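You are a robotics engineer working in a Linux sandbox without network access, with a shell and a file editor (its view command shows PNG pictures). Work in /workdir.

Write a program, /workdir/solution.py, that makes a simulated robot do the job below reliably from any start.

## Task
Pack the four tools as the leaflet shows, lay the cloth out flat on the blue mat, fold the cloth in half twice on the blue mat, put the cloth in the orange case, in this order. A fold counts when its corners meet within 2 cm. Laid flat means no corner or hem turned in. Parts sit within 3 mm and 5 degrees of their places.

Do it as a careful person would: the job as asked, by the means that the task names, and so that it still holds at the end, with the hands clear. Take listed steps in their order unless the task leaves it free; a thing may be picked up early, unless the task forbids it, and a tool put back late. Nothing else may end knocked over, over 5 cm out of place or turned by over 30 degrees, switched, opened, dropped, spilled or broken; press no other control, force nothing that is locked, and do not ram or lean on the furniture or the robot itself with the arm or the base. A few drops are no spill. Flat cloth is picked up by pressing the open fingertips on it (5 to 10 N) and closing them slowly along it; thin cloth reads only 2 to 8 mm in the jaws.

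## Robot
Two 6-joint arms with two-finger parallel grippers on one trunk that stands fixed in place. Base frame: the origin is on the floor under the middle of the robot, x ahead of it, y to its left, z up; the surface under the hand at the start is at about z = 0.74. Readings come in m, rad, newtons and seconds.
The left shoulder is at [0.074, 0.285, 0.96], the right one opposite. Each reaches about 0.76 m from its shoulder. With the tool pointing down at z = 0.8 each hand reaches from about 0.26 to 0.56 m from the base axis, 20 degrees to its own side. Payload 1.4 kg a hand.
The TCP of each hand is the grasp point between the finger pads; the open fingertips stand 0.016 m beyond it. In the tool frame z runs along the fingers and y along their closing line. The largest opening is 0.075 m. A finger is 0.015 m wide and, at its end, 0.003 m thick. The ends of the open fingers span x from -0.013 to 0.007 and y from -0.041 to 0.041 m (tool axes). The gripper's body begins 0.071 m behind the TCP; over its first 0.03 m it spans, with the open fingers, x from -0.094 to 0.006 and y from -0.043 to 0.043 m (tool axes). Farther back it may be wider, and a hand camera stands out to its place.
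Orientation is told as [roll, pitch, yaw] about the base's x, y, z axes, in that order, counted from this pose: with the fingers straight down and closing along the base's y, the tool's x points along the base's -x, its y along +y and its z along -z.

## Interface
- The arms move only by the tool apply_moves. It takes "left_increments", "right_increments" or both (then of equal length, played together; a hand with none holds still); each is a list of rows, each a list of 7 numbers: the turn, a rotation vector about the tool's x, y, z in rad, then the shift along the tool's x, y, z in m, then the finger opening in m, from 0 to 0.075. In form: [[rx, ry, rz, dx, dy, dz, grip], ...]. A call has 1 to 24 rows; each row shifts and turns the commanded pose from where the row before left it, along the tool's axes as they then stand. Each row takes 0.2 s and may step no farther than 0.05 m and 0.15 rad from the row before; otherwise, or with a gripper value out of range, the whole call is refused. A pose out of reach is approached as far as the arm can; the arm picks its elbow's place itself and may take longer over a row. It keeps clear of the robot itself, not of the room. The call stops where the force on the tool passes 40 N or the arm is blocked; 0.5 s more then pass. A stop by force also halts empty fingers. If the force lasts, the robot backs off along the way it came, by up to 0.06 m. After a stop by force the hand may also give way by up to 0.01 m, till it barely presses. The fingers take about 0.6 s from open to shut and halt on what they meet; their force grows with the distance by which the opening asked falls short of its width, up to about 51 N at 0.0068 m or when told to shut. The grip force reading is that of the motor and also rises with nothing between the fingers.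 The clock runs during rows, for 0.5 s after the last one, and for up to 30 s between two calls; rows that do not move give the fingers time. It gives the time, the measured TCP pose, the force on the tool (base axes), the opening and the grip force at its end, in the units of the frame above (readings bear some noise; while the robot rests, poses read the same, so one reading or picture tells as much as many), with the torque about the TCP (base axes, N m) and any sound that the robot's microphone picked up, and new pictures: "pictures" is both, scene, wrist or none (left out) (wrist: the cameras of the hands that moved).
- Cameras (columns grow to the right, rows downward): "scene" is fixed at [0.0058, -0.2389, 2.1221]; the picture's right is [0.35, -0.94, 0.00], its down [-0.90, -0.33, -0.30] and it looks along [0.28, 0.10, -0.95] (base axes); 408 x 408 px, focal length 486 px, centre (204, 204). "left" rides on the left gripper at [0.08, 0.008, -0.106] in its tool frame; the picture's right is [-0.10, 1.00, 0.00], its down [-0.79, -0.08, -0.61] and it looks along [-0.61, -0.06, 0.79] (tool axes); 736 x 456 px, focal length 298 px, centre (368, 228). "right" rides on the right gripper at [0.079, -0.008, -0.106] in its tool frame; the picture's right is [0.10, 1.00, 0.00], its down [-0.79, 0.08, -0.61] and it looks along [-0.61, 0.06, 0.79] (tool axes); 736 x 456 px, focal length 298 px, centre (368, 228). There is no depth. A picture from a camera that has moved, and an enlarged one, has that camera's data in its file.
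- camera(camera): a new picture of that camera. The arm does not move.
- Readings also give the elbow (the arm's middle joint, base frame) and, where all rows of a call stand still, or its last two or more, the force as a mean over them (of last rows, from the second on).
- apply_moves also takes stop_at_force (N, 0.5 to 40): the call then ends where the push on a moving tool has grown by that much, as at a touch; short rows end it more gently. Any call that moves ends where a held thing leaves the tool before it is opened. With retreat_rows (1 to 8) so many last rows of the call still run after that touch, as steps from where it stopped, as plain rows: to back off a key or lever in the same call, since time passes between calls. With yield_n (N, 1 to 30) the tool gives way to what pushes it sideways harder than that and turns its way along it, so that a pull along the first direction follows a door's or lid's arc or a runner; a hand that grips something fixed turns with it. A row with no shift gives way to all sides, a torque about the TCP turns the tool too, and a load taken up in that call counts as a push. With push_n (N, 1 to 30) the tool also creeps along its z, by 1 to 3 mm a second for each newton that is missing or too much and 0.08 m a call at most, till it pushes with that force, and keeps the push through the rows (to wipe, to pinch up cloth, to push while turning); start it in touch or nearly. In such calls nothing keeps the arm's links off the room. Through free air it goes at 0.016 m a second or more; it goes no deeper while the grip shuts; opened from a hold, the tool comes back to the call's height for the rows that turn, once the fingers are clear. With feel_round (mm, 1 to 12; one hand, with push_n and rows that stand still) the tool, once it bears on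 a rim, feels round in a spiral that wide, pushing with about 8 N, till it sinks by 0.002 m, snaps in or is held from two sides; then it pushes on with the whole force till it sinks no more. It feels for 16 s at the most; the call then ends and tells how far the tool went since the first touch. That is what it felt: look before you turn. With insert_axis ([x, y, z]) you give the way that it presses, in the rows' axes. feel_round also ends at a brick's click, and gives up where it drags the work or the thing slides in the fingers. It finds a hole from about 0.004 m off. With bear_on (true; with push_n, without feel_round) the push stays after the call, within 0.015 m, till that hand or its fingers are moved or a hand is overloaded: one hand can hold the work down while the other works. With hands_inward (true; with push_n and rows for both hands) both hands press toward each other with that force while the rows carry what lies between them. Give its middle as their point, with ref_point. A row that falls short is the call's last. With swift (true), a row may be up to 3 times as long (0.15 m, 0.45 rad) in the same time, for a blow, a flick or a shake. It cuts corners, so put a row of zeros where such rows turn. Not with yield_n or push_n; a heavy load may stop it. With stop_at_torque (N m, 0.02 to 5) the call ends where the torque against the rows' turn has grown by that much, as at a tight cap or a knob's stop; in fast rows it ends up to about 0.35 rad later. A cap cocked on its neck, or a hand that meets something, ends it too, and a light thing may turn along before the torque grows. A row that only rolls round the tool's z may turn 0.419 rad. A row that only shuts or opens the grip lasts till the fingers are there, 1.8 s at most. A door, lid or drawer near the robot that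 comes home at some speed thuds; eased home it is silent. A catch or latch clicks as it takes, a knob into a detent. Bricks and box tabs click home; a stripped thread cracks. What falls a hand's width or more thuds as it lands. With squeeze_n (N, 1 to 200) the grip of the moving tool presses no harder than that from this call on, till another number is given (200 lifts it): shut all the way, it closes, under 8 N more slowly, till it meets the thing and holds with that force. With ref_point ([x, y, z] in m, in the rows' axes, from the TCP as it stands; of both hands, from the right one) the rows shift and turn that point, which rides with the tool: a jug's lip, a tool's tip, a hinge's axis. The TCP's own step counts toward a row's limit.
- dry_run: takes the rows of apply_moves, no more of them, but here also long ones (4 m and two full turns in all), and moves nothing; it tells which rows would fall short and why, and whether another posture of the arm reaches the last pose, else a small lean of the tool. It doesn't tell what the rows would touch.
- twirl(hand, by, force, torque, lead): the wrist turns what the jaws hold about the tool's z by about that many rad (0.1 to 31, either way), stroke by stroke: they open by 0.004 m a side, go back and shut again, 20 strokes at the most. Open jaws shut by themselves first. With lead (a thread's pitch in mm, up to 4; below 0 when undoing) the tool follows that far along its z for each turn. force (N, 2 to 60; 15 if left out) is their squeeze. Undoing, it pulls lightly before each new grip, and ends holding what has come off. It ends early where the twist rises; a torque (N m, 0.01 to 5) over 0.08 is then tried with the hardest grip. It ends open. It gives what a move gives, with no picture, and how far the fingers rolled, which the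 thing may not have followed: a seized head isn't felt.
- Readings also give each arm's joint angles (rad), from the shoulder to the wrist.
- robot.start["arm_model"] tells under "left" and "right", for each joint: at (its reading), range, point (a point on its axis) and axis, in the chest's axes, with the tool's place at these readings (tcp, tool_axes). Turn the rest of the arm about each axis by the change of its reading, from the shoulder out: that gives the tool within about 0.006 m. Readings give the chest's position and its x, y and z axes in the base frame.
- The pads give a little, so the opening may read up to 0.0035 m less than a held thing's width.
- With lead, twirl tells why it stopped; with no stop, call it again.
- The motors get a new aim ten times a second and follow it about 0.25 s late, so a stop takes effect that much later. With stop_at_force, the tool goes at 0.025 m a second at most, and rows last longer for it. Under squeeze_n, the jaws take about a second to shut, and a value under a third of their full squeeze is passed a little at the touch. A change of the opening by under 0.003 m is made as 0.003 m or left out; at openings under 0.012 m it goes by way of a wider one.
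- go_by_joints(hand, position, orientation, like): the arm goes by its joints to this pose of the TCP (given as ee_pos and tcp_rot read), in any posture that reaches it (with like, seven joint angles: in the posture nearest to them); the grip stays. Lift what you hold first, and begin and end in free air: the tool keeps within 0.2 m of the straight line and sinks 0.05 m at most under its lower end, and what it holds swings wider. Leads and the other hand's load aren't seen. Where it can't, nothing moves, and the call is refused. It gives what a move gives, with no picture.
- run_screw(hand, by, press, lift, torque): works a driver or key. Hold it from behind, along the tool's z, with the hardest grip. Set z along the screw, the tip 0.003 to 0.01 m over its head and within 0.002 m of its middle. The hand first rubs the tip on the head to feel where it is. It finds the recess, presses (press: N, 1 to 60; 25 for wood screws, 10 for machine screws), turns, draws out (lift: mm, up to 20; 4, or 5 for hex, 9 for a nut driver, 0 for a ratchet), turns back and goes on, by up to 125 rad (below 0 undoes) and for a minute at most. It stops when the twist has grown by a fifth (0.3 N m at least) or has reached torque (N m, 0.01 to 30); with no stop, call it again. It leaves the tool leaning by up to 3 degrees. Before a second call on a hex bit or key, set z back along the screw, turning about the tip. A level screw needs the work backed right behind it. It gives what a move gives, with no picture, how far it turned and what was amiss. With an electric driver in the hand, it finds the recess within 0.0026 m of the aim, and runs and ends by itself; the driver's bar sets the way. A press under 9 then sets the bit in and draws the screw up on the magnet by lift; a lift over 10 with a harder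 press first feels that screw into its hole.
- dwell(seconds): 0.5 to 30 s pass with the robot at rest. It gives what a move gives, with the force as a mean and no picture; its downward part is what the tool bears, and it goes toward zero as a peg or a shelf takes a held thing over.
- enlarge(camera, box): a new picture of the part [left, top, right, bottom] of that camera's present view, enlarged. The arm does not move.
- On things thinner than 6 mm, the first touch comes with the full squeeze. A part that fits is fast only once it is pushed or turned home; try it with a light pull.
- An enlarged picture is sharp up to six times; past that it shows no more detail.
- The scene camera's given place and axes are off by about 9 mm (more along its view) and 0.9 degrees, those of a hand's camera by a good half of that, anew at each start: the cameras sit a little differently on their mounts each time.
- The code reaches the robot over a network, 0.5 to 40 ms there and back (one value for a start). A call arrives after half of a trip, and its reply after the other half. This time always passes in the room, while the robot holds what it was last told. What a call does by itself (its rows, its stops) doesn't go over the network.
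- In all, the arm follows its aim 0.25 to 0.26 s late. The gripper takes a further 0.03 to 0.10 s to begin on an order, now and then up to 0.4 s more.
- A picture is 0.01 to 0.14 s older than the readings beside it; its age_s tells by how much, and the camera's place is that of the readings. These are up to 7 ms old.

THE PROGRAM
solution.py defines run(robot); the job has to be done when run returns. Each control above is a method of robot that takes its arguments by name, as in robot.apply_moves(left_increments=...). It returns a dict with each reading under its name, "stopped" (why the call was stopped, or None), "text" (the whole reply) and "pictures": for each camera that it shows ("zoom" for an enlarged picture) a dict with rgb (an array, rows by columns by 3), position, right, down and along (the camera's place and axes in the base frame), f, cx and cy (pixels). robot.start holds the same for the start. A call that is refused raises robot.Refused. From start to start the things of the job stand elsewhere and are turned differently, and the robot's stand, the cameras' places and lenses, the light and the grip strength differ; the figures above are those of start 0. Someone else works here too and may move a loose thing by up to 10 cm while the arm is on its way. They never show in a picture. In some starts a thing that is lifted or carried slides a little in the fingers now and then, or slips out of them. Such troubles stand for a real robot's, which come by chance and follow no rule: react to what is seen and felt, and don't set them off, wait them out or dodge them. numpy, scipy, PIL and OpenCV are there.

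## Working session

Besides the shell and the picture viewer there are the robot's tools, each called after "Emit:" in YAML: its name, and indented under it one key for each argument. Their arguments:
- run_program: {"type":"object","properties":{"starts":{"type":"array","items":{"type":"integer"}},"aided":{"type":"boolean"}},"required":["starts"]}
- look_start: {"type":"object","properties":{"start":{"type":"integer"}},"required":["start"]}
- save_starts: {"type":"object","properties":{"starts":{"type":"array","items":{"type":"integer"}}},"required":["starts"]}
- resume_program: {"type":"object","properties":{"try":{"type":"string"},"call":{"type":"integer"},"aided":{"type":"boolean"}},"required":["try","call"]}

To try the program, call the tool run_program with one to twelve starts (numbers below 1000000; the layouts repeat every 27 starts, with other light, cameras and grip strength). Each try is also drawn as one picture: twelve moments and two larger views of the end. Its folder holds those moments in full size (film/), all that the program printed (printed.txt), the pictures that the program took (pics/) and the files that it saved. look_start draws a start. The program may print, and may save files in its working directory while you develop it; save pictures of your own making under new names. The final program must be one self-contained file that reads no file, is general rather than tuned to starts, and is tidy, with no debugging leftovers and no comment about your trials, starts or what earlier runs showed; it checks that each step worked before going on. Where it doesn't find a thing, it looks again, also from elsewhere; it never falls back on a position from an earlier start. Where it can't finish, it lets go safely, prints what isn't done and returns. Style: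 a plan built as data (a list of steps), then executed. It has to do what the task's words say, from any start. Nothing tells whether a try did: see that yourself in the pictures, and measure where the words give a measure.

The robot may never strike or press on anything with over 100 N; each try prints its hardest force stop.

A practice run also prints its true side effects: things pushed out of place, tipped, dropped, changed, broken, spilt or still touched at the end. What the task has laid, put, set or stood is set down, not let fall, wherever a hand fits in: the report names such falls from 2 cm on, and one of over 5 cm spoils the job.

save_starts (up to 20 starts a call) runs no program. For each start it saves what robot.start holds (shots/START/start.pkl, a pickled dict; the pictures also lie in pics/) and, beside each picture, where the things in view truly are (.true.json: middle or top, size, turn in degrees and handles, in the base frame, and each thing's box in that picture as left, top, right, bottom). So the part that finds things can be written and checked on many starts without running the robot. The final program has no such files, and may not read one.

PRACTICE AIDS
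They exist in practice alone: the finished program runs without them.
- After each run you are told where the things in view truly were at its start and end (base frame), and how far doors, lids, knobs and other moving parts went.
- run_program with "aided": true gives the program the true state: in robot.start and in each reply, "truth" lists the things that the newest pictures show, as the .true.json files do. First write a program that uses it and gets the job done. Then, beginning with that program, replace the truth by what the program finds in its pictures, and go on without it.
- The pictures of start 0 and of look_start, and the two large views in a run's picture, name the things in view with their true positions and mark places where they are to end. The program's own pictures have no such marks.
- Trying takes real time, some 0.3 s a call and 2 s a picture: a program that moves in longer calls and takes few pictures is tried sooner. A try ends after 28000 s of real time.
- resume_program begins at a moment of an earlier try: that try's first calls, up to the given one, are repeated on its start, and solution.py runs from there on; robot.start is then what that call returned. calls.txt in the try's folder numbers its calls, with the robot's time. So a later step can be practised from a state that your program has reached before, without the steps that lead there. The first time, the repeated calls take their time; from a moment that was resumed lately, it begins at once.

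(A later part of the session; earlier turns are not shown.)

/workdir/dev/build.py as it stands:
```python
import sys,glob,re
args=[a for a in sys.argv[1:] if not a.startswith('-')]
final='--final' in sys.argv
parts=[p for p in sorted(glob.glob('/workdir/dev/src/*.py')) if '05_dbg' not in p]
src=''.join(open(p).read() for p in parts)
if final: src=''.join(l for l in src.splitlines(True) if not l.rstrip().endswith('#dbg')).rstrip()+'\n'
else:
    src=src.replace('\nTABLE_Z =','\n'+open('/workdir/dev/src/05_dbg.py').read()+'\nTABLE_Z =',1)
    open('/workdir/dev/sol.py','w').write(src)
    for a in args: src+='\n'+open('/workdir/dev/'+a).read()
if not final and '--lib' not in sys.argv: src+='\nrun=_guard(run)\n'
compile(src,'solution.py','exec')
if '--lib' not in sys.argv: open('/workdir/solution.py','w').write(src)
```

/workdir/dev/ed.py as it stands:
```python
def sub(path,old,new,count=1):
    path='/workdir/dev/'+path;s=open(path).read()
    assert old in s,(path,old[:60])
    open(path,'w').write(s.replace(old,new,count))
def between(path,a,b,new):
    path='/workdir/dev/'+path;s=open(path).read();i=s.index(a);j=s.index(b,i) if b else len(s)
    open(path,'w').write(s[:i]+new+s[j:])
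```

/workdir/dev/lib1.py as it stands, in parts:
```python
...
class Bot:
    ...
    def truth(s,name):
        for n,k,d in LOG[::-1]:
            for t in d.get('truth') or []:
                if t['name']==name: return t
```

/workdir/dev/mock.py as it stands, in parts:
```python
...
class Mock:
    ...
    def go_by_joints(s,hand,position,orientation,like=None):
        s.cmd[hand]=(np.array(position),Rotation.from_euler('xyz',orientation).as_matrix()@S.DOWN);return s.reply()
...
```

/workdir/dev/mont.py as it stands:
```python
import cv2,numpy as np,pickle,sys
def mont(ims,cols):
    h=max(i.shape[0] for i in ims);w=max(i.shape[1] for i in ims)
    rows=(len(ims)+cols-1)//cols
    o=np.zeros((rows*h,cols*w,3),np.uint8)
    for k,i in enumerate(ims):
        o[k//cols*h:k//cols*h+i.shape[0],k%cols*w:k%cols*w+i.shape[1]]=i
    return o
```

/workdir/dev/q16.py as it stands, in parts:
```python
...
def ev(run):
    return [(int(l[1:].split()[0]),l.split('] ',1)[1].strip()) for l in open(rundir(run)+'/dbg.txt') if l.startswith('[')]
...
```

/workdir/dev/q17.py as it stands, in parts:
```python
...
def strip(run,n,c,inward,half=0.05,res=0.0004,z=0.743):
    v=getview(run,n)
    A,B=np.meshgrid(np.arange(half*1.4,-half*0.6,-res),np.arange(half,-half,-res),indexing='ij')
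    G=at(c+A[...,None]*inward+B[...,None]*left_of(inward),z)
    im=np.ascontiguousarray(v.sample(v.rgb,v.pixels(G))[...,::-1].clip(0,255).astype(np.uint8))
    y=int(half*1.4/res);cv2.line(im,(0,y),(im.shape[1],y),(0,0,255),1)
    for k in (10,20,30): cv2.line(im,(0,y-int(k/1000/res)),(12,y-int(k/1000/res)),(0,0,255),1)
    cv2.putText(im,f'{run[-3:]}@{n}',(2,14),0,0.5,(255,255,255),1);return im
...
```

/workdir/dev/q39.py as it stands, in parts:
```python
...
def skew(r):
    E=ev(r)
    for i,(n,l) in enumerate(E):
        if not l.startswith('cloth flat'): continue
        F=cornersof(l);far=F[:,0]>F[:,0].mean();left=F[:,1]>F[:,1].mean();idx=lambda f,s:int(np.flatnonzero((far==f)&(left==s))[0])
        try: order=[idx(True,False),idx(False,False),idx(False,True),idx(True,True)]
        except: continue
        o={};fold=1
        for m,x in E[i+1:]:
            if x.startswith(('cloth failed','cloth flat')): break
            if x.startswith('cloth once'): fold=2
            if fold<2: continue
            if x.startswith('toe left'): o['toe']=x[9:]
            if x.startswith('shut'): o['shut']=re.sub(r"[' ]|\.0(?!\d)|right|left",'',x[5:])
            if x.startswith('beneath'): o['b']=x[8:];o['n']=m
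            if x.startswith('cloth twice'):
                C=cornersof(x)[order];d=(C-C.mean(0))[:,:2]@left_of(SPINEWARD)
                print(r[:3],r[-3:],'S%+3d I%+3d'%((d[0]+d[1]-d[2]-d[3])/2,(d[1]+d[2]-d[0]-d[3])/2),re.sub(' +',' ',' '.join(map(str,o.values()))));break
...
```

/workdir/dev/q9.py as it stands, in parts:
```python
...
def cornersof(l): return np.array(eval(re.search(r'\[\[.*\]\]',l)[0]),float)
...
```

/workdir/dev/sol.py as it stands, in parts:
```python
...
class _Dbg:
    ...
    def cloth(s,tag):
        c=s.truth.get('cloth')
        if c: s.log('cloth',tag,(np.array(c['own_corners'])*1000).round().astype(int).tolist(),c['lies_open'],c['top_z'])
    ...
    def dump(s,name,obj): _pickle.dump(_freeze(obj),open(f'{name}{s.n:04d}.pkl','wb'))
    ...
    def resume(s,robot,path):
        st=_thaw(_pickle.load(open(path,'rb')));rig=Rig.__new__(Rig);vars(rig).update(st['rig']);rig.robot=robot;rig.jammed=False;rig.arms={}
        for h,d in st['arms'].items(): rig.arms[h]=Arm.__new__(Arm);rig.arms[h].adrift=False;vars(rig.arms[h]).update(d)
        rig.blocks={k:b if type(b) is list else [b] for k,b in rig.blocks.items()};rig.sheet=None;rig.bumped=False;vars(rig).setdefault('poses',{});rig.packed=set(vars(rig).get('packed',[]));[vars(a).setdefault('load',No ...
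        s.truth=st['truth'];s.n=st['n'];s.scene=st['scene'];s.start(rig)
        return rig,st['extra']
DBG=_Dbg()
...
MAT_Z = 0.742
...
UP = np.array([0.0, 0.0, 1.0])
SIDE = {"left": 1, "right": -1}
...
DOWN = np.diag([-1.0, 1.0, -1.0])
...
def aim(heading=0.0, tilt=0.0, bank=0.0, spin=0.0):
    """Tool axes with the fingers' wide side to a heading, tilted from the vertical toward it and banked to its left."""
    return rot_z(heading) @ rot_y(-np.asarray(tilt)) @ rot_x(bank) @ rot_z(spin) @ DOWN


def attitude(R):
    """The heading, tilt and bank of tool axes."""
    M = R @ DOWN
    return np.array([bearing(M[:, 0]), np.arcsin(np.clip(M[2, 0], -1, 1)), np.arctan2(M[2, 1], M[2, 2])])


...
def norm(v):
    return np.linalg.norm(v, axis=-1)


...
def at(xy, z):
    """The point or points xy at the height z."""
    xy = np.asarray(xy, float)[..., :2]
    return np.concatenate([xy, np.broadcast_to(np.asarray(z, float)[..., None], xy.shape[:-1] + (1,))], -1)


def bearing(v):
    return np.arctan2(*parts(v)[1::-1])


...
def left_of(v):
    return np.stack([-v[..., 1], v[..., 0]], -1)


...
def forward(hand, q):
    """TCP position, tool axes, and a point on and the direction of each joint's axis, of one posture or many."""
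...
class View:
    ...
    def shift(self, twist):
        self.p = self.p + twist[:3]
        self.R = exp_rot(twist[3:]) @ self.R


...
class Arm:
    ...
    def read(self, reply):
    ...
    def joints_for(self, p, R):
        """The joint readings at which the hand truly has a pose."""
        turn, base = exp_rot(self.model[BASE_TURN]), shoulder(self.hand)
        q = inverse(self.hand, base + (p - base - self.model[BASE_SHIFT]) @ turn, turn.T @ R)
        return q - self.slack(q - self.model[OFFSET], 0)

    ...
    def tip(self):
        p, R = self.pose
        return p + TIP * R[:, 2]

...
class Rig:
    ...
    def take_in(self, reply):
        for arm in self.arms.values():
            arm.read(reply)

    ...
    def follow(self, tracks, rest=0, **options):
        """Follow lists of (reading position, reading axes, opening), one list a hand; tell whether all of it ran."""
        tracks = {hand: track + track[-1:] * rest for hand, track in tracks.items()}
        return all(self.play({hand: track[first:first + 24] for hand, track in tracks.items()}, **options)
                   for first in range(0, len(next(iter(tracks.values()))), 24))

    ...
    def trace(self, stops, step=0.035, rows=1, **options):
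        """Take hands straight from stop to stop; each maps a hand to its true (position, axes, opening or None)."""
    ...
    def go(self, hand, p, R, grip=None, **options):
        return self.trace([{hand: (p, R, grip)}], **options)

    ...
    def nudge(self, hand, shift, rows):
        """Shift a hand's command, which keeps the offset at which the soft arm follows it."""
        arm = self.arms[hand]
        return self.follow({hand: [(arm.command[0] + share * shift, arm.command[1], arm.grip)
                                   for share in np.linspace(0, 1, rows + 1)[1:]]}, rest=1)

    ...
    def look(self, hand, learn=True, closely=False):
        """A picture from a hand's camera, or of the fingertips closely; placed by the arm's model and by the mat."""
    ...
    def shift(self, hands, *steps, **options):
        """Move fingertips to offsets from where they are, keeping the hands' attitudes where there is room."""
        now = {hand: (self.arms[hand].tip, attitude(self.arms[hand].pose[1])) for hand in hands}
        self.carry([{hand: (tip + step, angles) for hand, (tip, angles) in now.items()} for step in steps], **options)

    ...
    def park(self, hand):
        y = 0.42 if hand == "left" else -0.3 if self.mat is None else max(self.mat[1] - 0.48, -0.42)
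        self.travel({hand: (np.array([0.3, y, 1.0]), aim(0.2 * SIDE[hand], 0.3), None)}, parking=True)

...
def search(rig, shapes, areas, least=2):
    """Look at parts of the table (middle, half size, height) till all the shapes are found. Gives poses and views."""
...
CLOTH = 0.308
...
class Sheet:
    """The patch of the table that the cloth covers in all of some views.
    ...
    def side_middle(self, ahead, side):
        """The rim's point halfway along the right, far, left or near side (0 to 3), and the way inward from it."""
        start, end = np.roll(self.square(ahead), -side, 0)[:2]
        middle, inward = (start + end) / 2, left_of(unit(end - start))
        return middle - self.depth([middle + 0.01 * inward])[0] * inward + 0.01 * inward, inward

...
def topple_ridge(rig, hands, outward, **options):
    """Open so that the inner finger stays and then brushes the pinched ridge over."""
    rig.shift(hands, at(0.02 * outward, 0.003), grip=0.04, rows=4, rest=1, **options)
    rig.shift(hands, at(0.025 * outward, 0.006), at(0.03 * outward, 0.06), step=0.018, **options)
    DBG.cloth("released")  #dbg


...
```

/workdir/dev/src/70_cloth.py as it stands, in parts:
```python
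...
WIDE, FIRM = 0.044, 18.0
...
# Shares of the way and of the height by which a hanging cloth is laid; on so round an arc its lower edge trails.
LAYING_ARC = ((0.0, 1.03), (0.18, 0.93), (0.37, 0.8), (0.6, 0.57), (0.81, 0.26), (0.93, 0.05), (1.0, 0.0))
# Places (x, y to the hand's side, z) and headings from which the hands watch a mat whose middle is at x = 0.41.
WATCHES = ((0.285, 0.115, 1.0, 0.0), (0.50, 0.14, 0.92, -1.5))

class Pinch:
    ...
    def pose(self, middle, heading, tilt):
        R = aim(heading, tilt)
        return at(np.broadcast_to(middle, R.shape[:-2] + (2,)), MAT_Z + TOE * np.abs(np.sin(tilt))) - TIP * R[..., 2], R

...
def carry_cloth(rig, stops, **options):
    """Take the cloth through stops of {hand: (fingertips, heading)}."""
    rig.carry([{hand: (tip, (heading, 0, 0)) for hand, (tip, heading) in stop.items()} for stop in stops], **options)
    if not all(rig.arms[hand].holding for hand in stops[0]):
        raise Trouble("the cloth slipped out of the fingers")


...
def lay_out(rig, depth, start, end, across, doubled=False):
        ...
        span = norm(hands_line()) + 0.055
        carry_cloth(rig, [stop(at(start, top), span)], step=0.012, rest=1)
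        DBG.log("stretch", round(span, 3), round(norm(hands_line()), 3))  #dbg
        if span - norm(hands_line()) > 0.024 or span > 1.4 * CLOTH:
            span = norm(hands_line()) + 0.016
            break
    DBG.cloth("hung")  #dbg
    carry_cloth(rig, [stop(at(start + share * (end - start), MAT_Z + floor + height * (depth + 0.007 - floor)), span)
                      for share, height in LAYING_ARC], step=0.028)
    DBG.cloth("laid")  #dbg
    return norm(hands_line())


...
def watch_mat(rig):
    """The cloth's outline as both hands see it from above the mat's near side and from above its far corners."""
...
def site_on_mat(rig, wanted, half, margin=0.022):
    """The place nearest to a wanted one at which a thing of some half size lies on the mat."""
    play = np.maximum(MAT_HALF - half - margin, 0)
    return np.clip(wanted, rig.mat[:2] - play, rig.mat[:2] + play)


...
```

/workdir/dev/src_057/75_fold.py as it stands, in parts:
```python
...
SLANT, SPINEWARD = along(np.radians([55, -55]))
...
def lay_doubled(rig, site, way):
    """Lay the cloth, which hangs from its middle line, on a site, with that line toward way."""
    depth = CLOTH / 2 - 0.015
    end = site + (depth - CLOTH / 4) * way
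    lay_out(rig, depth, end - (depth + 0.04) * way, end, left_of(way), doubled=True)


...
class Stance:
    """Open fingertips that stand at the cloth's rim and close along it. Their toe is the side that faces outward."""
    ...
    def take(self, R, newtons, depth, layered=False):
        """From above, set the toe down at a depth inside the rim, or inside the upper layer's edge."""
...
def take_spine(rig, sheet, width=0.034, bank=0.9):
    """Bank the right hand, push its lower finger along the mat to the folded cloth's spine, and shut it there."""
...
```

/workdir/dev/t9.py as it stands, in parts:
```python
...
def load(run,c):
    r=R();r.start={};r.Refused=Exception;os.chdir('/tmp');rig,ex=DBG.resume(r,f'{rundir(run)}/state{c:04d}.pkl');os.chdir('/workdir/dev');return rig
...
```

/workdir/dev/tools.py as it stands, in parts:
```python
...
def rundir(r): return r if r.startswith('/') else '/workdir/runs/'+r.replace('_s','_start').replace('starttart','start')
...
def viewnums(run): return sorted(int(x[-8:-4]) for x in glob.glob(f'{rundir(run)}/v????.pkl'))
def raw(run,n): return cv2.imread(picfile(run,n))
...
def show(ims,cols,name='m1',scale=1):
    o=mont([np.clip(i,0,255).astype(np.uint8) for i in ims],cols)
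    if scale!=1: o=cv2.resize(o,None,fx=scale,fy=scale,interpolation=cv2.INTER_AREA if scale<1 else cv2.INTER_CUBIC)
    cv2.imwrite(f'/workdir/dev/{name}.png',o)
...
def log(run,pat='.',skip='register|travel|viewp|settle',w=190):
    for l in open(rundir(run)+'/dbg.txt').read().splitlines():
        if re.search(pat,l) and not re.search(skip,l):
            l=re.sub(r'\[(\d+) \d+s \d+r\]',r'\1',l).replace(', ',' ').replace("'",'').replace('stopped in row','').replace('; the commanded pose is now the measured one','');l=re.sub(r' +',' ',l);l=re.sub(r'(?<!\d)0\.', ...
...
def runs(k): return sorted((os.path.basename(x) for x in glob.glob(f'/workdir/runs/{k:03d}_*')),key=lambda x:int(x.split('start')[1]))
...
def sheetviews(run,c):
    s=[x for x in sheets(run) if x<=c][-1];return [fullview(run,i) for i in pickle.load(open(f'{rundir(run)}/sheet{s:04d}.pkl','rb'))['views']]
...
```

```bash
cd /workdir/dev; python - <<'E'
from ed import *
sub('src/70_cloth.py',"""LAYING_ARC = ((0.0, 1.03), (0.18, 0.93), (0.37, 0.8), (0.6, 0.57), (0.81, 0.26), (0.93, 0.05), (1.0, 0.0))
""","""LAYING_ARC = ((0.0, 1.03), (0.18, 0.93), (0.37, 0.8), (0.6, 0.57), (0.81, 0.26), (0.93, 0.05), (1.0, 0.0))
DOUBLED_ARC = ((0.0, 1.0), (0.25, 0.9), (0.5, 0.72), (0.72, 0.45), (0.88, 0.14), (1.0, 0.0))
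""")
sub('src/70_cloth.py',"for share, height in LAYING_ARC], step=0.028)","for share, height in (DOUBLED_ARC if doubled else LAYING_ARC)], step=0.028)")
sub('src/75_fold.py',"end - (depth + 0.04) * way","end - (depth + 0.075) * way")
E
cat e36.py | cut -c1-250
cat > e43.py <<'E'
def _pop():
    L=open('/workdir/dev/queue.txt').read().splitlines();open('/workdir/dev/queue.txt','w').write('\n'.join(L[1:])+'\n');return eval('dict(%s)'%L[0]),L[0]
def relax(rig,shake=0.012):
    rig.park('left');inward=take_spine(rig,rig.sheet);arm=rig.arms['right'];h=attitude(arm.pose[1])[0];DBG.cloth('r-taken')
    site=site_on_mat(rig,[max(rig.mat[0]-0.06,0.355),0.02+0.7*rig.mat[1]],CLOTH/4+0.03);way=-inward;depth=CLOTH/2-0.012
    end=site+(depth-CLOTH/4)*way;start=end-(depth+0.04)*way;tip=arm.tip
    carry_cloth(rig,[{'right':(at(tip[:2]+(start-tip[:2])*u**2,tip[2]+(MAT_Z+depth+0.04-tip[2])*np.sin(u*np.pi/2)),h)} for u in np.linspace(0.15,1,6)],rest=2);DBG.cloth('r-hung')
    if shake:
        for k in range(6): rig.nudge('right',at(left_of(way)*shake*(1 if k in(0,5) else 2)*(-1)**k,0.0),1) if 0 else None
        p,R=arm.command;rig.follow({'right':[(p+at(left_of(way)*shake*s,0.0),R,0.0) for s in(1,1,-1,-1,1,1,-1,-1,0)]},rest=5);DBG.cloth('r-shaken')
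    carry_cloth(rig,[{'right':(at(start+s*(end-start),MAT_Z+0.011+z*(depth-0.004)),h)} for s,z in DOUBLED_ARC],step=0.028)
    rig.shift(['right'],np.zeros(3),grip=0.026,rows=2,rest=1);rig.shift(['right'],0.07*UP,step=0.018);DBG.cloth('r-laid')
def run(robot):
    V,text=_pop();S=_pickle.load(open('/workdir/dev/e43.pkl','rb'))
    rig,extra=DBG.resume(robot,S['state']);DBG.log('variant',text);rig.take_in(robot.start);L,Rr=rig.arms['left'],rig.arms['right'];L.grip=Rr.grip=WIDE
    Rr.command=forward('right',Rr.joints_for(*Rr.pressing(*Rr.pose,FIRM)))[:2]
    p,R=L.reading;L.read(rig.robot.go_by_joints(hand='left',position=[float(x) for x in p],orientation=[float(x) for x in Rotation.from_matrix(R@DOWN).as_euler('xyz')]));L.command=(p,R)
    width,force=V.get('w',WIDE),V.get('f',FIRM);R=aim(S['heading'],V.get('tilt',0.31),V.get('bank',0.0))
    crease=Stance(rig,'left',S['spot']+V.get('e',2.5)*0.001*left_of(SLANT),S['inward']);depth=V.get('d',2.5)*0.001
    p=crease.pose(crease.spot+depth*crease.inward,R)[0];rig.go('left',p+0.03*UP,R,width,rest=1)
    crease.take(R,force,depth)
    poses={'right':(at(Rr.pose[0],Rr.pose[0][2]),Rr.pose[1]),'left':(at(L.pose[0],p[2]),R)}
    def pressing(grips,forces): return {h:(*rig.arms[h].pressing(*poses[h],forces[h]),grips[h]) for h in poses}
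    F=dict(right=FIRM,left=force)
    if 'phase' in V:
        rig.trace([pressing(dict(right=0.0,left=V['phase']),F)],rows=V.get('rows',1),rest=3);F['left']=V.get('f2',2.0);rig.trace([pressing(dict(right=0.0,left=V['phase']),F)],rows=2,rest=1)
    rig.trace([pressing(dict(right=0.0,left=0.0),F)],rows=V.get('rows',1),rest=2)
    DBG.log("shut",{h:(rig.arms[h].opening,np.round((rig.arms[h].pose[0]-poses[h][0])*1000).tolist()) for h in poses});rig.look('left',learn=False,closely=True)
    rig.shift(poses,0.025*UP,step=0.02,rest=1);DBG.log('beneath',[a.opening for a in rig.arms.values()]);rig.look('left',learn=False);DBG.cloth('pinched')
    if not L.holding: return print('empty')
    rig.shift(poses,0.06*UP,step=0.03,rest=1);rig.look('left',learn=False);DBG.cloth('tent')
    lay_doubled(rig,site_on_mat(rig,[max(rig.mat[0]-0.06,0.355),0.02+0.7*rig.mat[1]],CLOTH/4+0.03),SPINEWARD)
    rig.shift(SIDE,np.zeros(3),grip=0.026,rows=2,rest=1);rig.shift(SIDE,0.07*UP,step=0.018);DBG.cloth('twice')
    def tell():
        C=np.array(DBG.truth['cloth']['own_corners'])[S['order']]*1000;d=C-C.mean(0)
        print(text,np.round(-d[:,:2]@SPINEWARD),np.round(d[:,:2]@left_of(SPINEWARD)),round(max(norm((a-b)[:2]) for a in C for b in C)));return max(norm((a-b)[:2]) for a in C for b in C)
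    rig.look('left',learn=False)
    if tell()>20 and V.get('relax'):
        for _ in range(V['relax']): rig.sheet=watch_mat(rig);relax(rig);rig.look('right',learn=False);tell()
E
cat > p43.py <<'E'
from q16 import *
from tools import *
r,n=sys.argv[1],int(sys.argv[2]);E=ev(r);sh=Sheet(sheetviews(r,n));spot,inward=sh.side_middle(SLANT,1)
F=cornersof([l for m,l in E if l.startswith('cloth flat') and m<n][-1]);far=F[:,0]>F[:,0].mean();left=F[:,1]>F[:,1].mean();idx=lambda f,s:int(np.flatnonzero((far==f)&(left==s))[0])
S=dict(state=f'{rundir(r)}/state{n:04d}.pkl',spot=spot,inward=inward,heading=float(bearing(inward)),order=[idx(True,False),idx(False,False),idx(False,True),idx(True,True)]);print(S);pickle.dump(S,open('e43.pkl','wb'))
E
python build.py x0.py e43.py && python p43.py 058_start110 193; cat > queue.txt <<'E'
d=2.5,e=2.5,relax=2
d=14,e=2.5
d=25,e=2.5
E
```

```text
_ARC=LAYING_ARC
_OLD=((0.0,1.1),(0.3,0.66),(0.6,0.32),(0.87,0.045),(1.0,0.0))
_FLATTER=((0.0,1.0),(0.25,0.9),(0.5,0.72),(0.72,0.45),(0.88,0.14),(1.0,0.0))
def lay_doubled(rig,site,way):
    global LAYING_ARC
    depth = CLOTH / 2 - 0.015
    end = site + (depth - CLOTH / 4) * way
    try:
        for name,arc,extra in (('R',_ARC,0.04),('O',_OLD,0.04),('F',_FLATTER,0.075),('R2',_ARC,0.04)):
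            LAYING_ARC=arc;DBG.log('variant',name)
            lay_out(rig, depth, end - (depth + extra) * way, end, left_of(way), doubled=True)
    finally: LAYING_ARC=_ARC
{'state': '/workdir/runs/058_start110/state0193.pkl', 'spot': array([0.464, 0.098]), 'inward': array([-0.58 , -0.814]), 'heading': -2.190025365757098, 'order': [1, 2, 3, 0]}
```

Emit:
resume_program:
  try: "058_start110"
  call: 207
  aided: true

```text
start 110: the program ran to its end; ended at 389 s after 12 calls; force stops 0; side effects: screen cloth is still touched; picture: runs/059_start110/film.png
truly, at the start (base frame, m): screen spray middle [0.632, -0.193, 0.793], turned 69.0 degrees; module puller middle [0.444, -0.443, 0.772], turned 116.0 degrees; dusting brush middle [0.7, -0.346, 0.785], turned -54.0 degrees; pocket torch middle [0.633, -0.304, 0.782], turned 54.0 degrees; cloth middle [0.461, 0.434, 0.763], its own corners [[0.353, 0.464, 0.741], [0.417, 0.401, 0.74], [0.546, 0.362, 0.741], [0.45, 0.505, 0.741]], 22% lying open; blue mat top [0.41, 0.06, 0.742], turned -90.0 degrees; orange case top [0.338, -0.275, 0.744], turned -90.0 degrees; service case middle [0.375, -0.275, 0.758], turned -90.0 degrees; brush holder middle [0.57, -0.245, 0.749], turned -90.0 degrees
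truly, at the end (base frame, m): screen spray middle [0.632, -0.193, 0.793], turned 69.0 degrees; module puller middle [0.444, -0.443, 0.772], turned 116.0 degrees; dusting brush middle [0.7, -0.346, 0.785], turned -54.0 degrees; pocket torch middle [0.633, -0.304, 0.782], turned 54.0 degrees; cloth middle [0.418, 0.037, 0.747], its own corners [[0.265, 0.059, 0.743], [0.49, -0.105, 0.743], [0.489, -0.105, 0.743], [0.267, 0.061, 0.744]], 45% lying open; blue mat top [0.41, 0.06, 0.742], turned -90.0 degrees; service case middle [0.375, -0.275, 0.758], turned -90.0 degrees; brush holder middle [0.57, -0.245, 0.749], turned -90.0 degrees; case leaflet middle [0.773, -0.053, 0.873], turned -89.0 degrees
empty
```

```bash
cd /workdir/runs; d=$(ls -d * | tail -1); echo $d; grep -v "register\|line\|pressed" $d/dbg.txt | cut -c1-150 | tail -40
```

```text
059_start110
[193 0s 987r] variant d=2.5,e=2.5,relax=2
[198 383s 1007r] toe left [ 2.6 -2.3 -7.4  4.  -2.5] [-126.   18.   -1.]
[199 385s 1016r] shut {'right': (0.0063, [-0.0, 2.0, 0.0]), 'left': (0.0059, [-3.0, 2.0, -3.0])}
[201 387s 1031r] !! STOP stopped in row 7 (left hand): the held thing left the tool; the commanded pose is now the measured one
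[204 389s 1040r] beneath [0.0, 0.0021]
[205 389s 1042r] cloth pinched [[265, 59, 743], [490, -105, 743], [489, -105, 743], [267, 61, 744]] 0.45 0.783
```

Emit:
resume_program:
  try: "058_start110"
  call: 207
  aided: true

```text
start 110: the program ran to its end; ended at 397 s after 15 calls; force stops 0; side effects: screen cloth is still touched; picture: runs/060_start110/film.png
truly, at the start (base frame, m): screen spray middle [0.632, -0.193, 0.793], turned 69.0 degrees; module puller middle [0.444, -0.443, 0.772], turned 116.0 degrees; dusting brush middle [0.7, -0.346, 0.785], turned -54.0 degrees; pocket torch middle [0.633, -0.304, 0.782], turned 54.0 degrees; cloth middle [0.461, 0.434, 0.763], its own corners [[0.353, 0.464, 0.741], [0.417, 0.401, 0.74], [0.546, 0.362, 0.741], [0.45, 0.505, 0.741]], 22% lying open; blue mat top [0.41, 0.06, 0.742], turned -90.0 degrees; orange case top [0.338, -0.275, 0.744], turned -90.0 degrees; service case middle [0.375, -0.275, 0.758], turned -90.0 degrees; brush holder middle [0.57, -0.245, 0.749], turned -90.0 degrees
truly, at the end (base frame, m): screen spray middle [0.632, -0.193, 0.793], turned 69.0 degrees; module puller middle [0.444, -0.443, 0.772], turned 116.0 degrees; dusting brush middle [0.7, -0.346, 0.785], turned -54.0 degrees; pocket torch middle [0.633, -0.304, 0.782], turned 54.0 degrees; cloth middle [0.425, 0.037, 0.744], its own corners [[0.257, 0.073, 0.743], [0.504, -0.117, 0.743], [0.508, -0.117, 0.743], [0.259, 0.07, 0.743]], 51% lying open; blue mat top [0.41, 0.06, 0.742], turned -90.0 degrees; service case middle [0.375, -0.275, 0.758], turned -90.0 degrees; brush holder middle [0.57, -0.245, 0.749], turned -90.0 degrees; case leaflet middle [0.773, -0.053, 0.873], turned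 -89.0 degrees
EXC Trouble("the fingers find no footing at the cloth's rim") [89, 2695, 2450]
```

Emit:
resume_program:
  try: "058_start110"
  call: 207
  aided: true

```text
start 110: the program ran to its end; ended at 401 s after 16 calls; force stops 0; side effects: none; picture: runs/061_start110/film.png
truly, at the start (base frame, m): screen spray middle [0.632, -0.193, 0.793], turned 69.0 degrees; module puller middle [0.444, -0.443, 0.772], turned 116.0 degrees; dusting brush middle [0.7, -0.346, 0.785], turned -54.0 degrees; pocket torch middle [0.633, -0.304, 0.782], turned 54.0 degrees; cloth middle [0.461, 0.434, 0.763], its own corners [[0.353, 0.464, 0.741], [0.417, 0.401, 0.74], [0.546, 0.362, 0.741], [0.45, 0.505, 0.741]], 22% lying open; blue mat top [0.41, 0.06, 0.742], turned -90.0 degrees; orange case top [0.338, -0.275, 0.744], turned -90.0 degrees; service case middle [0.375, -0.275, 0.758], turned -90.0 degrees; brush holder middle [0.57, -0.245, 0.749], turned -90.0 degrees
truly, at the end (base frame, m): screen spray middle [0.632, -0.193, 0.793], turned 69.0 degrees; module puller middle [0.444, -0.443, 0.772], turned 116.0 degrees; dusting brush middle [0.7, -0.346, 0.785], turned -54.0 degrees; pocket torch middle [0.633, -0.304, 0.782], turned 54.0 degrees; cloth middle [0.373, 0.075, 0.747], its own corners [[0.269, 0.102, 0.743], [0.269, 0.101, 0.743], [0.271, 0.09, 0.743], [0.29, 0.111, 0.746]], 26% lying open; blue mat top [0.41, 0.06, 0.742], turned -90.0 degrees; orange case top [0.338, -0.275, 0.744], turned -90.0 degrees; service case middle [0.375, -0.275, 0.758], turned -90.0 degrees; case leaflet middle [0.773, -0.053, 0.873], turned -89.0 degrees; brush holder middle [0.57, -0.245, 0.749], turned -90.0 degrees
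d=25,e=2.5 [ 3. -7. -1.  4.] [-5. -9. 18. -4.] 28
```

```bash
cd /workdir/dev; cat > q44.py <<'E'
from tools import *
ims=[]
for k in range(int(sys.argv[1]),int(sys.argv[2])+1):
    for r in runs(k):
        T=open(rundir(r)+'/dbg.txt').read();v=re.search(r'variant (.*)',T)[1]
        print(r[:3],v,'|',re.sub(' +',' ',re.findall(r'toe left (\[.*?\])',T)[-1]),re.sub(r"[' ]|\.0(?!\d)|right|left",'',re.search(r'shut (.*)',T)[1]),re.search(r'beneath (.*)',T)[1],'|',open(rundir(r)+'/printed.txt').read().replace(v,'').strip().replace('\n',' >'))
        ns=viewnums(r);s=int(re.search(r'\[(\d+) [^\]]*\] shut',T)[1]);sel=[n for n in ns if n>s][:3]
        row=[cv2.resize(raw(r,n)[60:330,30:706] if i else raw(r,n)[80:350,30:706],(400,160),interpolation=cv2.INTER_AREA) for i,n in enumerate(sel)]
        cv2.putText(row[0],r[:3]+' '+v,(2,14),0,0.5,(255,255,255),1);ims+=row+[row[0]*0]*(3-len(row))
show(ims,3)
E
python q44.py 59 61
```

```text
059 d=2.5,e=2.5,relax=2 | [ 2.6 -2.3 -7.4 4. -2.5] {:(0.0063,[-0,2,0]),:(0.0059,[-3,2,-3])} [0.0, 0.0021] | emptyTraceback (most recent call last):
  File "/workdir/dev/q44.py", line 6, in <module>
    print(r[:3],v,'|',re.sub(' +',' ',re.findall(r'toe left (\[.*?\])',T)[-1]),re.sub(r"[' ]|\.0(?!\d)|right|left",'',re.search(r'shut (.*)',T)[1]),re.search(r'beneath (.*)',T)[1],'|',open(rundir(r)+'/printed.txt').read().replace(v,'').strip().replace('\n',' >'))
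                                                                                                                      ~~~~~~~~~~~~~~~~~~~~~~~~~^^^
TypeError: 'NoneType' object is not subscriptable
```

```bash
cd /workdir/dev; sed -i "s/T=open(rundir(r)+'\/dbg.txt').read();v=/T=open(rundir(r)+'\/dbg.txt').read()\n        if 'beneath' not in T: continue\n        v=/" q44.py; python q44.py 59 61; grep -h "toe" ../runs/060*/dbg.txt ../runs/061*/dbg.txt | cut -c1-100;  grep -h "cloth" ../runs/061*/dbg.txt | cut -c1-130
```

```text
059 d=2.5,e=2.5,relax=2 | [ 2.6 -2.3 -7.4 4. -2.5] {:(0.0063,[-0,2,0]),:(0.0059,[-3,2,-3])} [0.0, 0.0021] | empty
061 d=25,e=2.5 | [23.4 -2.5 -3.7 0. -2.3] {:(0.0063,[-0,2,-0]),:(0.0065,[-2,1,-2])} [0.0017, 0.0021] | [ 3. -7. -1.  4.] [-5. -9. 18. -4.] 28
[198 383s 17r] toe left [ 6.6 -2.2  2.9  6.4 -2.4] [-125.   18.   -1.]
[200 386s 27r] toe left [ 9.  -2.6  2.2  0.  -2. ] [-125.   18.   -1.]
[202 389s 37r] toe left [10.6  1.2  3.6  0.  -2.2] [-125.   17.   -1.]
[204 391s 46r] toe left [19.4 -0.1 -1.8  0.  -2.4] [-125.   17.   -1.]
[206 394s 55r] toe left [17.4 -0.7  0.3  0.  -2. ] [-126.   17.   -1.]
[208 396s 66r] toe left [12.2  2.5  3.2  0.  -2.3] [-126.   17.   -1.]
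[198 383s 23r] toe left [23.4 -2.5 -3.7  0.  -2.3] [-125.   18.   -1.]
[202 387s 46r] cloth pinched [[266, 60, 743], [484, -106, 743], [486, -105, 743], [269, 62, 744]] 0.44 0.783
[204 388s 56r] cloth tent [[286, 41, 743], [453, -93, 743], [454, -92, 743], [290, 40, 744]] 0.37 0.839
[205 393s 84r] cloth hung [[218, 150, 785], [214, 147, 782], [229, 141, 786], [215, 164, 793]] 0.08 0.942
[206 398s 109r] cloth laid [[269, 102, 743], [270, 101, 743], [271, 90, 743], [291, 111, 745]] 0.24 0.775
[208 401s 122r] cloth twice [[269, 102, 743], [269, 101, 743], [271, 90, 743], [290, 111, 746]] 0.26 0.764
```

View /workdir/dev/m1.png

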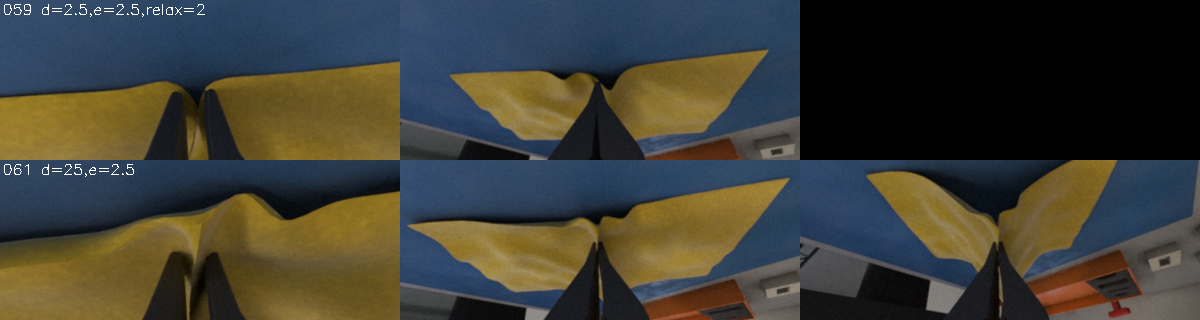

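```bash
cd /workdir/dev; python - <<'E'
from ed import *
sub('e43.py',"    crease.take(R,force,depth)\n","    try: crease.take(R,force,depth)\n    except Trouble as t: print('loose')\n")
E
python build.py x0.py e43.py; cat > queue.txt <<'E'
d=6,e=2.5,tilt=.18,relax=2
d=6,e=0,tilt=.18,f=11,relax=2
d=10,e=1,tilt=.2,f=11,relax=2
E
```

```text
(no output)
```

Emit:
resume_program:
  try: "058_start110"
  call: 207
  aided: true

```text
start 110: the program ran to its end; ended at 404 s after 18 calls; force stops 0; side effects: none; picture: runs/062_start110/film.png
truly, at the start (base frame, m): screen spray middle [0.632, -0.193, 0.793], turned 69.0 degrees; module puller middle [0.444, -0.443, 0.772], turned 116.0 degrees; dusting brush middle [0.7, -0.346, 0.785], turned -54.0 degrees; pocket torch middle [0.633, -0.304, 0.782], turned 54.0 degrees; cloth middle [0.461, 0.434, 0.763], its own corners [[0.353, 0.464, 0.741], [0.417, 0.401, 0.74], [0.546, 0.362, 0.741], [0.45, 0.505, 0.741]], 22% lying open; blue mat top [0.41, 0.06, 0.742], turned -90.0 degrees; orange case top [0.338, -0.275, 0.744], turned -90.0 degrees; service case middle [0.375, -0.275, 0.758], turned -90.0 degrees; brush holder middle [0.57, -0.245, 0.749], turned -90.0 degrees
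truly, at the end (base frame, m): screen spray middle [0.632, -0.193, 0.793], turned 69.0 degrees; module puller middle [0.444, -0.443, 0.772], turned 116.0 degrees; dusting brush middle [0.7, -0.346, 0.785], turned -54.0 degrees; pocket torch middle [0.633, -0.304, 0.782], turned 54.0 degrees; cloth middle [0.366, 0.067, 0.747], its own corners [[0.263, 0.086, 0.743], [0.264, 0.088, 0.743], [0.267, 0.082, 0.743], [0.268, 0.082, 0.745]], 26% lying open; blue mat top [0.41, 0.06, 0.742], turned -90.0 degrees; orange case top [0.338, -0.275, 0.744], turned -90.0 degrees; service case middle [0.375, -0.275, 0.758], turned -90.0 degrees; case leaflet middle [0.773, -0.053, 0.873], turned -89.0 degrees; brush holder middle [0.57, -0.245, 0.749], turned -90.0 degrees
d=6,e=2.5,tilt=.18,relax=2 [ 4. -3. -3.  3.] [ 1. -0.  1. -1.] 7
```

Emit:
resume_program:
  try: "058_start110"
  call: 207
  aided: true

```text
start 110: the program ran to its end; ended at 391 s after 14 calls; force stops 0; side effects: screen cloth is still touched; picture: runs/063_start110/film.png
truly, at the start (base frame, m): screen spray middle [0.632, -0.193, 0.793], turned 69.0 degrees; module puller middle [0.444, -0.443, 0.772], turned 116.0 degrees; dusting brush middle [0.7, -0.346, 0.785], turned -54.0 degrees; pocket torch middle [0.633, -0.304, 0.782], turned 54.0 degrees; cloth middle [0.461, 0.434, 0.763], its own corners [[0.353, 0.464, 0.741], [0.417, 0.401, 0.74], [0.546, 0.362, 0.741], [0.45, 0.505, 0.741]], 22% lying open; blue mat top [0.41, 0.06, 0.742], turned -90.0 degrees; orange case top [0.338, -0.275, 0.744], turned -90.0 degrees; service case middle [0.375, -0.275, 0.758], turned -90.0 degrees; brush holder middle [0.57, -0.245, 0.749], turned -90.0 degrees
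truly, at the end (base frame, m): screen spray middle [0.632, -0.193, 0.793], turned 69.0 degrees; module puller middle [0.444, -0.443, 0.772], turned 116.0 degrees; dusting brush middle [0.7, -0.346, 0.785], turned -54.0 degrees; pocket torch middle [0.633, -0.304, 0.782], turned 54.0 degrees; cloth middle [0.417, 0.029, 0.747], its own corners [[0.262, 0.053, 0.743], [0.484, -0.114, 0.743], [0.484, -0.115, 0.743], [0.262, 0.055, 0.743]], 46% lying open; blue mat top [0.41, 0.06, 0.742], turned -90.0 degrees; service case middle [0.375, -0.275, 0.758], turned -90.0 degrees; brush holder middle [0.57, -0.245, 0.749], turned -90.0 degrees; case leaflet middle [0.773, -0.053, 0.873], turned -89.0 degrees
empty
```

Emit:
resume_program:
  try: "058_start110"
  call: 207
  aided: true

```text
start 110: the program ran to its end; ended at 397 s after 17 calls; force stops 0; side effects: screen cloth is still touched; picture: runs/064_start110/film.png
truly, at the start (base frame, m): screen spray middle [0.632, -0.193, 0.793], turned 69.0 degrees; module puller middle [0.444, -0.443, 0.772], turned 116.0 degrees; dusting brush middle [0.7, -0.346, 0.785], turned -54.0 degrees; pocket torch middle [0.633, -0.304, 0.782], turned 54.0 degrees; cloth middle [0.461, 0.434, 0.763], its own corners [[0.353, 0.464, 0.741], [0.417, 0.401, 0.74], [0.546, 0.362, 0.741], [0.45, 0.505, 0.741]], 22% lying open; blue mat top [0.41, 0.06, 0.742], turned -90.0 degrees; orange case top [0.338, -0.275, 0.744], turned -90.0 degrees; service case middle [0.375, -0.275, 0.758], turned -90.0 degrees; brush holder middle [0.57, -0.245, 0.749], turned -90.0 degrees
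truly, at the end (base frame, m): screen spray middle [0.632, -0.193, 0.793], turned 69.0 degrees; module puller middle [0.444, -0.443, 0.772], turned 116.0 degrees; dusting brush middle [0.7, -0.346, 0.785], turned -54.0 degrees; pocket torch middle [0.633, -0.304, 0.782], turned 54.0 degrees; cloth middle [0.242, 0.157, 0.83], its own corners [[0.166, 0.148, 0.787], [0.159, 0.151, 0.789], [0.163, 0.133, 0.791], [0.164, 0.181, 0.8]], 10% lying open; blue mat top [0.41, 0.06, 0.742], turned -90.0 degrees; orange case top [0.338, -0.275, 0.744], turned -90.0 degrees
EXC Trouble('the cloth slipped out of the fingers') [89, 2707, 2380, 1971, 1941]
```

```bash
cd /workdir/dev; python q44.py 62 64
```

```text
062 d=6,e=2.5,tilt=.18,relax=2 | [ 7. -1.6 -6.6 0. -2.2] {:(0.0038,[-1,2,0]),:(0.0084,[-4,4,-2])} [0.0017, 0.0027] | [ 4. -3. -3.  3.] [ 1. -0.  1. -1.] 7
063 d=6,e=0,tilt=.18,f=11,relax=2 | [ 7. -1.3 -6.9 0. -0.8] {:(0.0036,[1,1,0]),:(0,[-3,3,-1])} [0.0, 0.0034] | empty
064 d=10,e=1,tilt=.2,f=11,relax=2 | [ 9.8 -2.1 -5.6 0. -0.7] {:(0.0032,[0,2,0]),:(0.0053,[-2,3,-1])} [0.0048, 0.0029] | EXC Trouble('the cloth slipped out of the fingers') [89, 2707, 2380, 1971, 1941]
```

View /workdir/dev/m1.png

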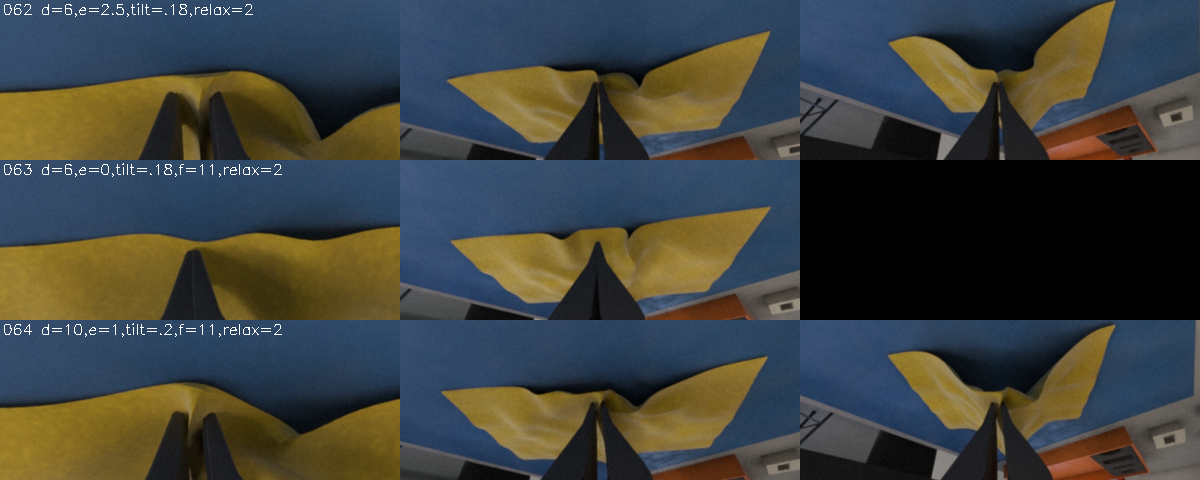

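```bash
cd /workdir/dev; grep -h "toe\|cloth\|!!\|pressed\|tight" ../runs/064*/dbg.txt | cut -c1-170
```

```text
[197 383s 17r] pressed 11 {'left': [-2.0, -1.0, -1.0]}
[198 383s 18r] toe left [12.6 -1.2 -6.7 12.  -1. ] [-126.   12.   -0.]
[199 385s 26r] pressed 11 {'left': [-4.0, -0.0, -1.0]}
[200 385s 27r] toe left [ 9.8 -2.1 -5.6  0.  -0.7] [-125.   12.   -1.]
[204 389s 43r] cloth pinched [[266, 57, 743], [491, -103, 743], [492, -102, 744], [269, 59, 744]] 0.44 0.78
[206 390s 49r] cloth tent [[286, 37, 743], [467, -85, 743], [467, -84, 744], [288, 39, 744]] 0.36 0.833
[207 394s 63r] !! STOP stopped in row 8 (left hand): the held thing left the tool; the commanded pose is now the measured one
    carry_cloth(rig, stops, rest=2)
  File "solution.py", line 1941, in carry_cloth
    raise Trouble("the cloth slipped out of the fingers")
<run_path>.Trouble: the cloth slipped out of the fingers
```

```bash
cd /workdir/dev; python - <<'E'
from ed import *
sub('e43.py',"    rig.shift(SIDE,np.zeros(3),grip=0.026,rows=2,rest=1);rig.shift(SIDE,0.07*UP,step=0.018);DBG.cloth('twice')\n","    if V.get('top'): topple_ridge(rig,SIDE,SPINEWARD)\n    else: rig.shift(SIDE,np.zeros(3),grip=0.026,rows=2,rest=1);rig.shift(SIDE,0.07*UP,step=0.018)\n    DBG.cloth('twice')\n")
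E
python build.py x0.py e43.py; cat > queue.txt <<'E'
d=3,e=2.5,tilt=.22,w=.072,top=1
d=3,e=2.5,tilt=.22,w=.058,top=1
E
sed -i 's/sel=\[n for n in ns if n>s\]\[:3\]/sel=[n for n in ns if n>s][:4]/; s/(3-len(row))/(4-len(row))/; s/show(ims,3)/show(ims,4)/; s/(400,160)/(350,140)/' q44.py
```

```text
(no output)
```

Emit:
resume_program:
  try: "058_start110"
  call: 207
  aided: true

```text
start 110: the program ran to its end; ended at 405 s after 18 calls; force stops 0; side effects: none; picture: runs/065_start110/film.png
truly, at the start (base frame, m): screen spray middle [0.632, -0.193, 0.793], turned 69.0 degrees; module puller middle [0.444, -0.443, 0.772], turned 116.0 degrees; dusting brush middle [0.7, -0.346, 0.785], turned -54.0 degrees; pocket torch middle [0.633, -0.304, 0.782], turned 54.0 degrees; cloth middle [0.461, 0.434, 0.763], its own corners [[0.353, 0.464, 0.741], [0.417, 0.401, 0.74], [0.546, 0.362, 0.741], [0.45, 0.505, 0.741]], 22% lying open; blue mat top [0.41, 0.06, 0.742], turned -90.0 degrees; orange case top [0.338, -0.275, 0.744], turned -90.0 degrees; service case middle [0.375, -0.275, 0.758], turned -90.0 degrees; brush holder middle [0.57, -0.245, 0.749], turned -90.0 degrees
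truly, at the end (base frame, m): screen spray middle [0.632, -0.193, 0.793], turned 69.0 degrees; module puller middle [0.444, -0.443, 0.772], turned 116.0 degrees; dusting brush middle [0.7, -0.346, 0.785], turned -54.0 degrees; pocket torch middle [0.633, -0.304, 0.782], turned 54.0 degrees; cloth middle [0.371, 0.065, 0.748], its own corners [[0.27, 0.094, 0.744], [0.266, 0.091, 0.743], [0.273, 0.088, 0.743], [0.287, 0.106, 0.746]], 26% lying open; blue mat top [0.41, 0.06, 0.742], turned -90.0 degrees; service case middle [0.375, -0.275, 0.758], turned -90.0 degrees; case leaflet middle [0.773, -0.053, 0.873], turned -89.0 degrees; brush holder middle [0.57, -0.245, 0.749], turned -90.0 degrees
d=3,e=2.5,tilt=.22,w=.072,top=1 [ 2. -5.  2.  2.] [-9. -5. 17. -4.] 26
```

Emit:
resume_program:
  try: "058_start110"
  call: 207
  aided: true

```text
start 110: the program ran to its end; ended at 405 s after 18 calls; force stops 0; side effects: none; picture: runs/066_start110/film.png
truly, at the start (base frame, m): screen spray middle [0.632, -0.193, 0.793], turned 69.0 degrees; module puller middle [0.444, -0.443, 0.772], turned 116.0 degrees; dusting brush middle [0.7, -0.346, 0.785], turned -54.0 degrees; pocket torch middle [0.633, -0.304, 0.782], turned 54.0 degrees; cloth middle [0.461, 0.434, 0.763], its own corners [[0.353, 0.464, 0.741], [0.417, 0.401, 0.74], [0.546, 0.362, 0.741], [0.45, 0.505, 0.741]], 22% lying open; blue mat top [0.41, 0.06, 0.742], turned -90.0 degrees; orange case top [0.338, -0.275, 0.744], turned -90.0 degrees; service case middle [0.375, -0.275, 0.758], turned -90.0 degrees; brush holder middle [0.57, -0.245, 0.749], turned -90.0 degrees
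truly, at the end (base frame, m): screen spray middle [0.632, -0.193, 0.793], turned 69.0 degrees; module puller middle [0.444, -0.443, 0.772], turned 116.0 degrees; dusting brush middle [0.7, -0.346, 0.785], turned -54.0 degrees; pocket torch middle [0.633, -0.304, 0.782], turned 54.0 degrees; cloth middle [0.36, 0.067, 0.749], its own corners [[0.247, 0.08, 0.743], [0.264, 0.089, 0.743], [0.278, 0.09, 0.743], [0.253, 0.08, 0.744]], 27% lying open; blue mat top [0.41, 0.06, 0.742], turned -90.0 degrees; service case middle [0.375, -0.275, 0.758], turned -90.0 degrees; case leaflet middle [0.773, -0.053, 0.873], turned -89.0 degrees; brush holder middle [0.57, -0.245, 0.749], turned -90.0 degrees
d=3,e=2.5,tilt=.22,w=.058,top=1 [ 1. -6.  0.  4.] [  5.  17.  -9. -14.] 33
```

```bash
cd /workdir/dev; python q44.py 65 66
```

```text
065 d=3,e=2.5,tilt=.22,w=.072,top=1 | [ 3.8 -3. -7.2 0. -2.2] {:(0.0036,[0,1,0]),:(0.0103,[-3,2,-2])} [0.0027, 0.0032] | [ 2. -5.  2.  2.] [-9. -5. 17. -4.] 26
066 d=3,e=2.5,tilt=.22,w=.058,top=1 | [ 3.8 -2.9 -6.5 0. -2.3] {:(0.0034,[0,1,0]),:(0.0021,[-2,3,-2])} [0.0019, 0.0029] | [ 1. -6.  0.  4.] [  5.  17.  -9. -14.] 33
```

View /workdir/dev/m1.png

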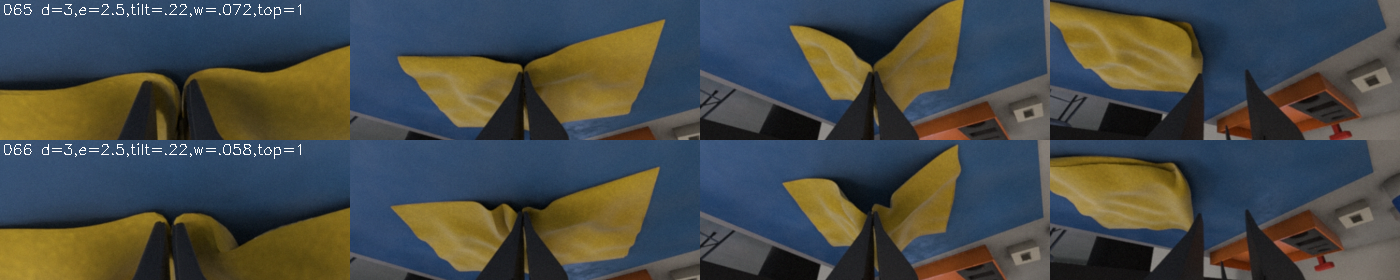

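```bash
cd /workdir/dev; grep -h "cloth\|!!\|tight" ../runs/06[256]*/dbg.txt | cut -c1-120
```

```text
[204 390s 49r] cloth pinched [[269, 52, 743], [495, -99, 743], [493, -98, 744], [276, 47, 744]] 0.44 0.782
[206 391s 56r] cloth tent [[288, 37, 743], [469, -85, 743], [468, -83, 744], [295, 31, 743]] 0.36 0.838
[207 396s 75r] cloth hung [[232, 138, 785], [222, 137, 781], [235, 124, 786], [227, 147, 795]] 0.09 0.943
[208 401s 96r] cloth laid [[263, 86, 743], [264, 88, 743], [267, 82, 743], [268, 82, 745]] 0.25 0.774
[210 404s 107r] cloth twice [[263, 86, 743], [264, 88, 743], [267, 82, 743], [268, 82, 745]] 0.26 0.769
[204 390s 64r] cloth pinched [[275, 66, 743], [502, -88, 743], [502, -85, 744], [280, 72, 744]] 0.42 0.782
[206 391s 74r] cloth tent [[295, 47, 743], [476, -73, 743], [476, -70, 744], [300, 53, 744]] 0.34 0.836
[207 397s 104r] cloth hung [[231, 150, 783], [228, 149, 777], [246, 142, 782], [242, 171, 790]] 0.09 0.947
[208 401s 125r] cloth laid [[270, 94, 744], [266, 91, 743], [273, 88, 743], [288, 106, 746]] 0.24 0.775
[210 405s 143r] cloth released [[270, 94, 744], [266, 91, 743], [273, 88, 743], [287, 106, 746]] 0.26 0.769
[210 405s 143r] cloth twice [[270, 94, 744], [266, 91, 743], [273, 88, 743], [287, 106, 746]] 0.26 0.769
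[204 390s 67r] cloth pinched [[269, 59, 743], [501, -90, 743], [502, -83, 744], [271, 61, 744]] 0.43 0.783
[206 392s 76r] cloth tent [[285, 36, 743], [474, -72, 743], [474, -64, 744], [287, 36, 744]] 0.35 0.837
[207 397s 106r] cloth hung [[227, 137, 779], [227, 153, 778], [249, 147, 784], [210, 155, 786]] 0.09 0.943
[208 402s 135r] cloth laid [[246, 80, 743], [263, 89, 743], [278, 90, 743], [252, 80, 744]] 0.26 0.776
[210 405s 151r] cloth released [[247, 80, 743], [264, 89, 743], [278, 90, 743], [253, 80, 744]] 0.27 0.769
[210 405s 151r] cloth twice [[247, 80, 743], [264, 89, 743], [278, 90, 743], [253, 80, 744]] 0.27 0.769
```

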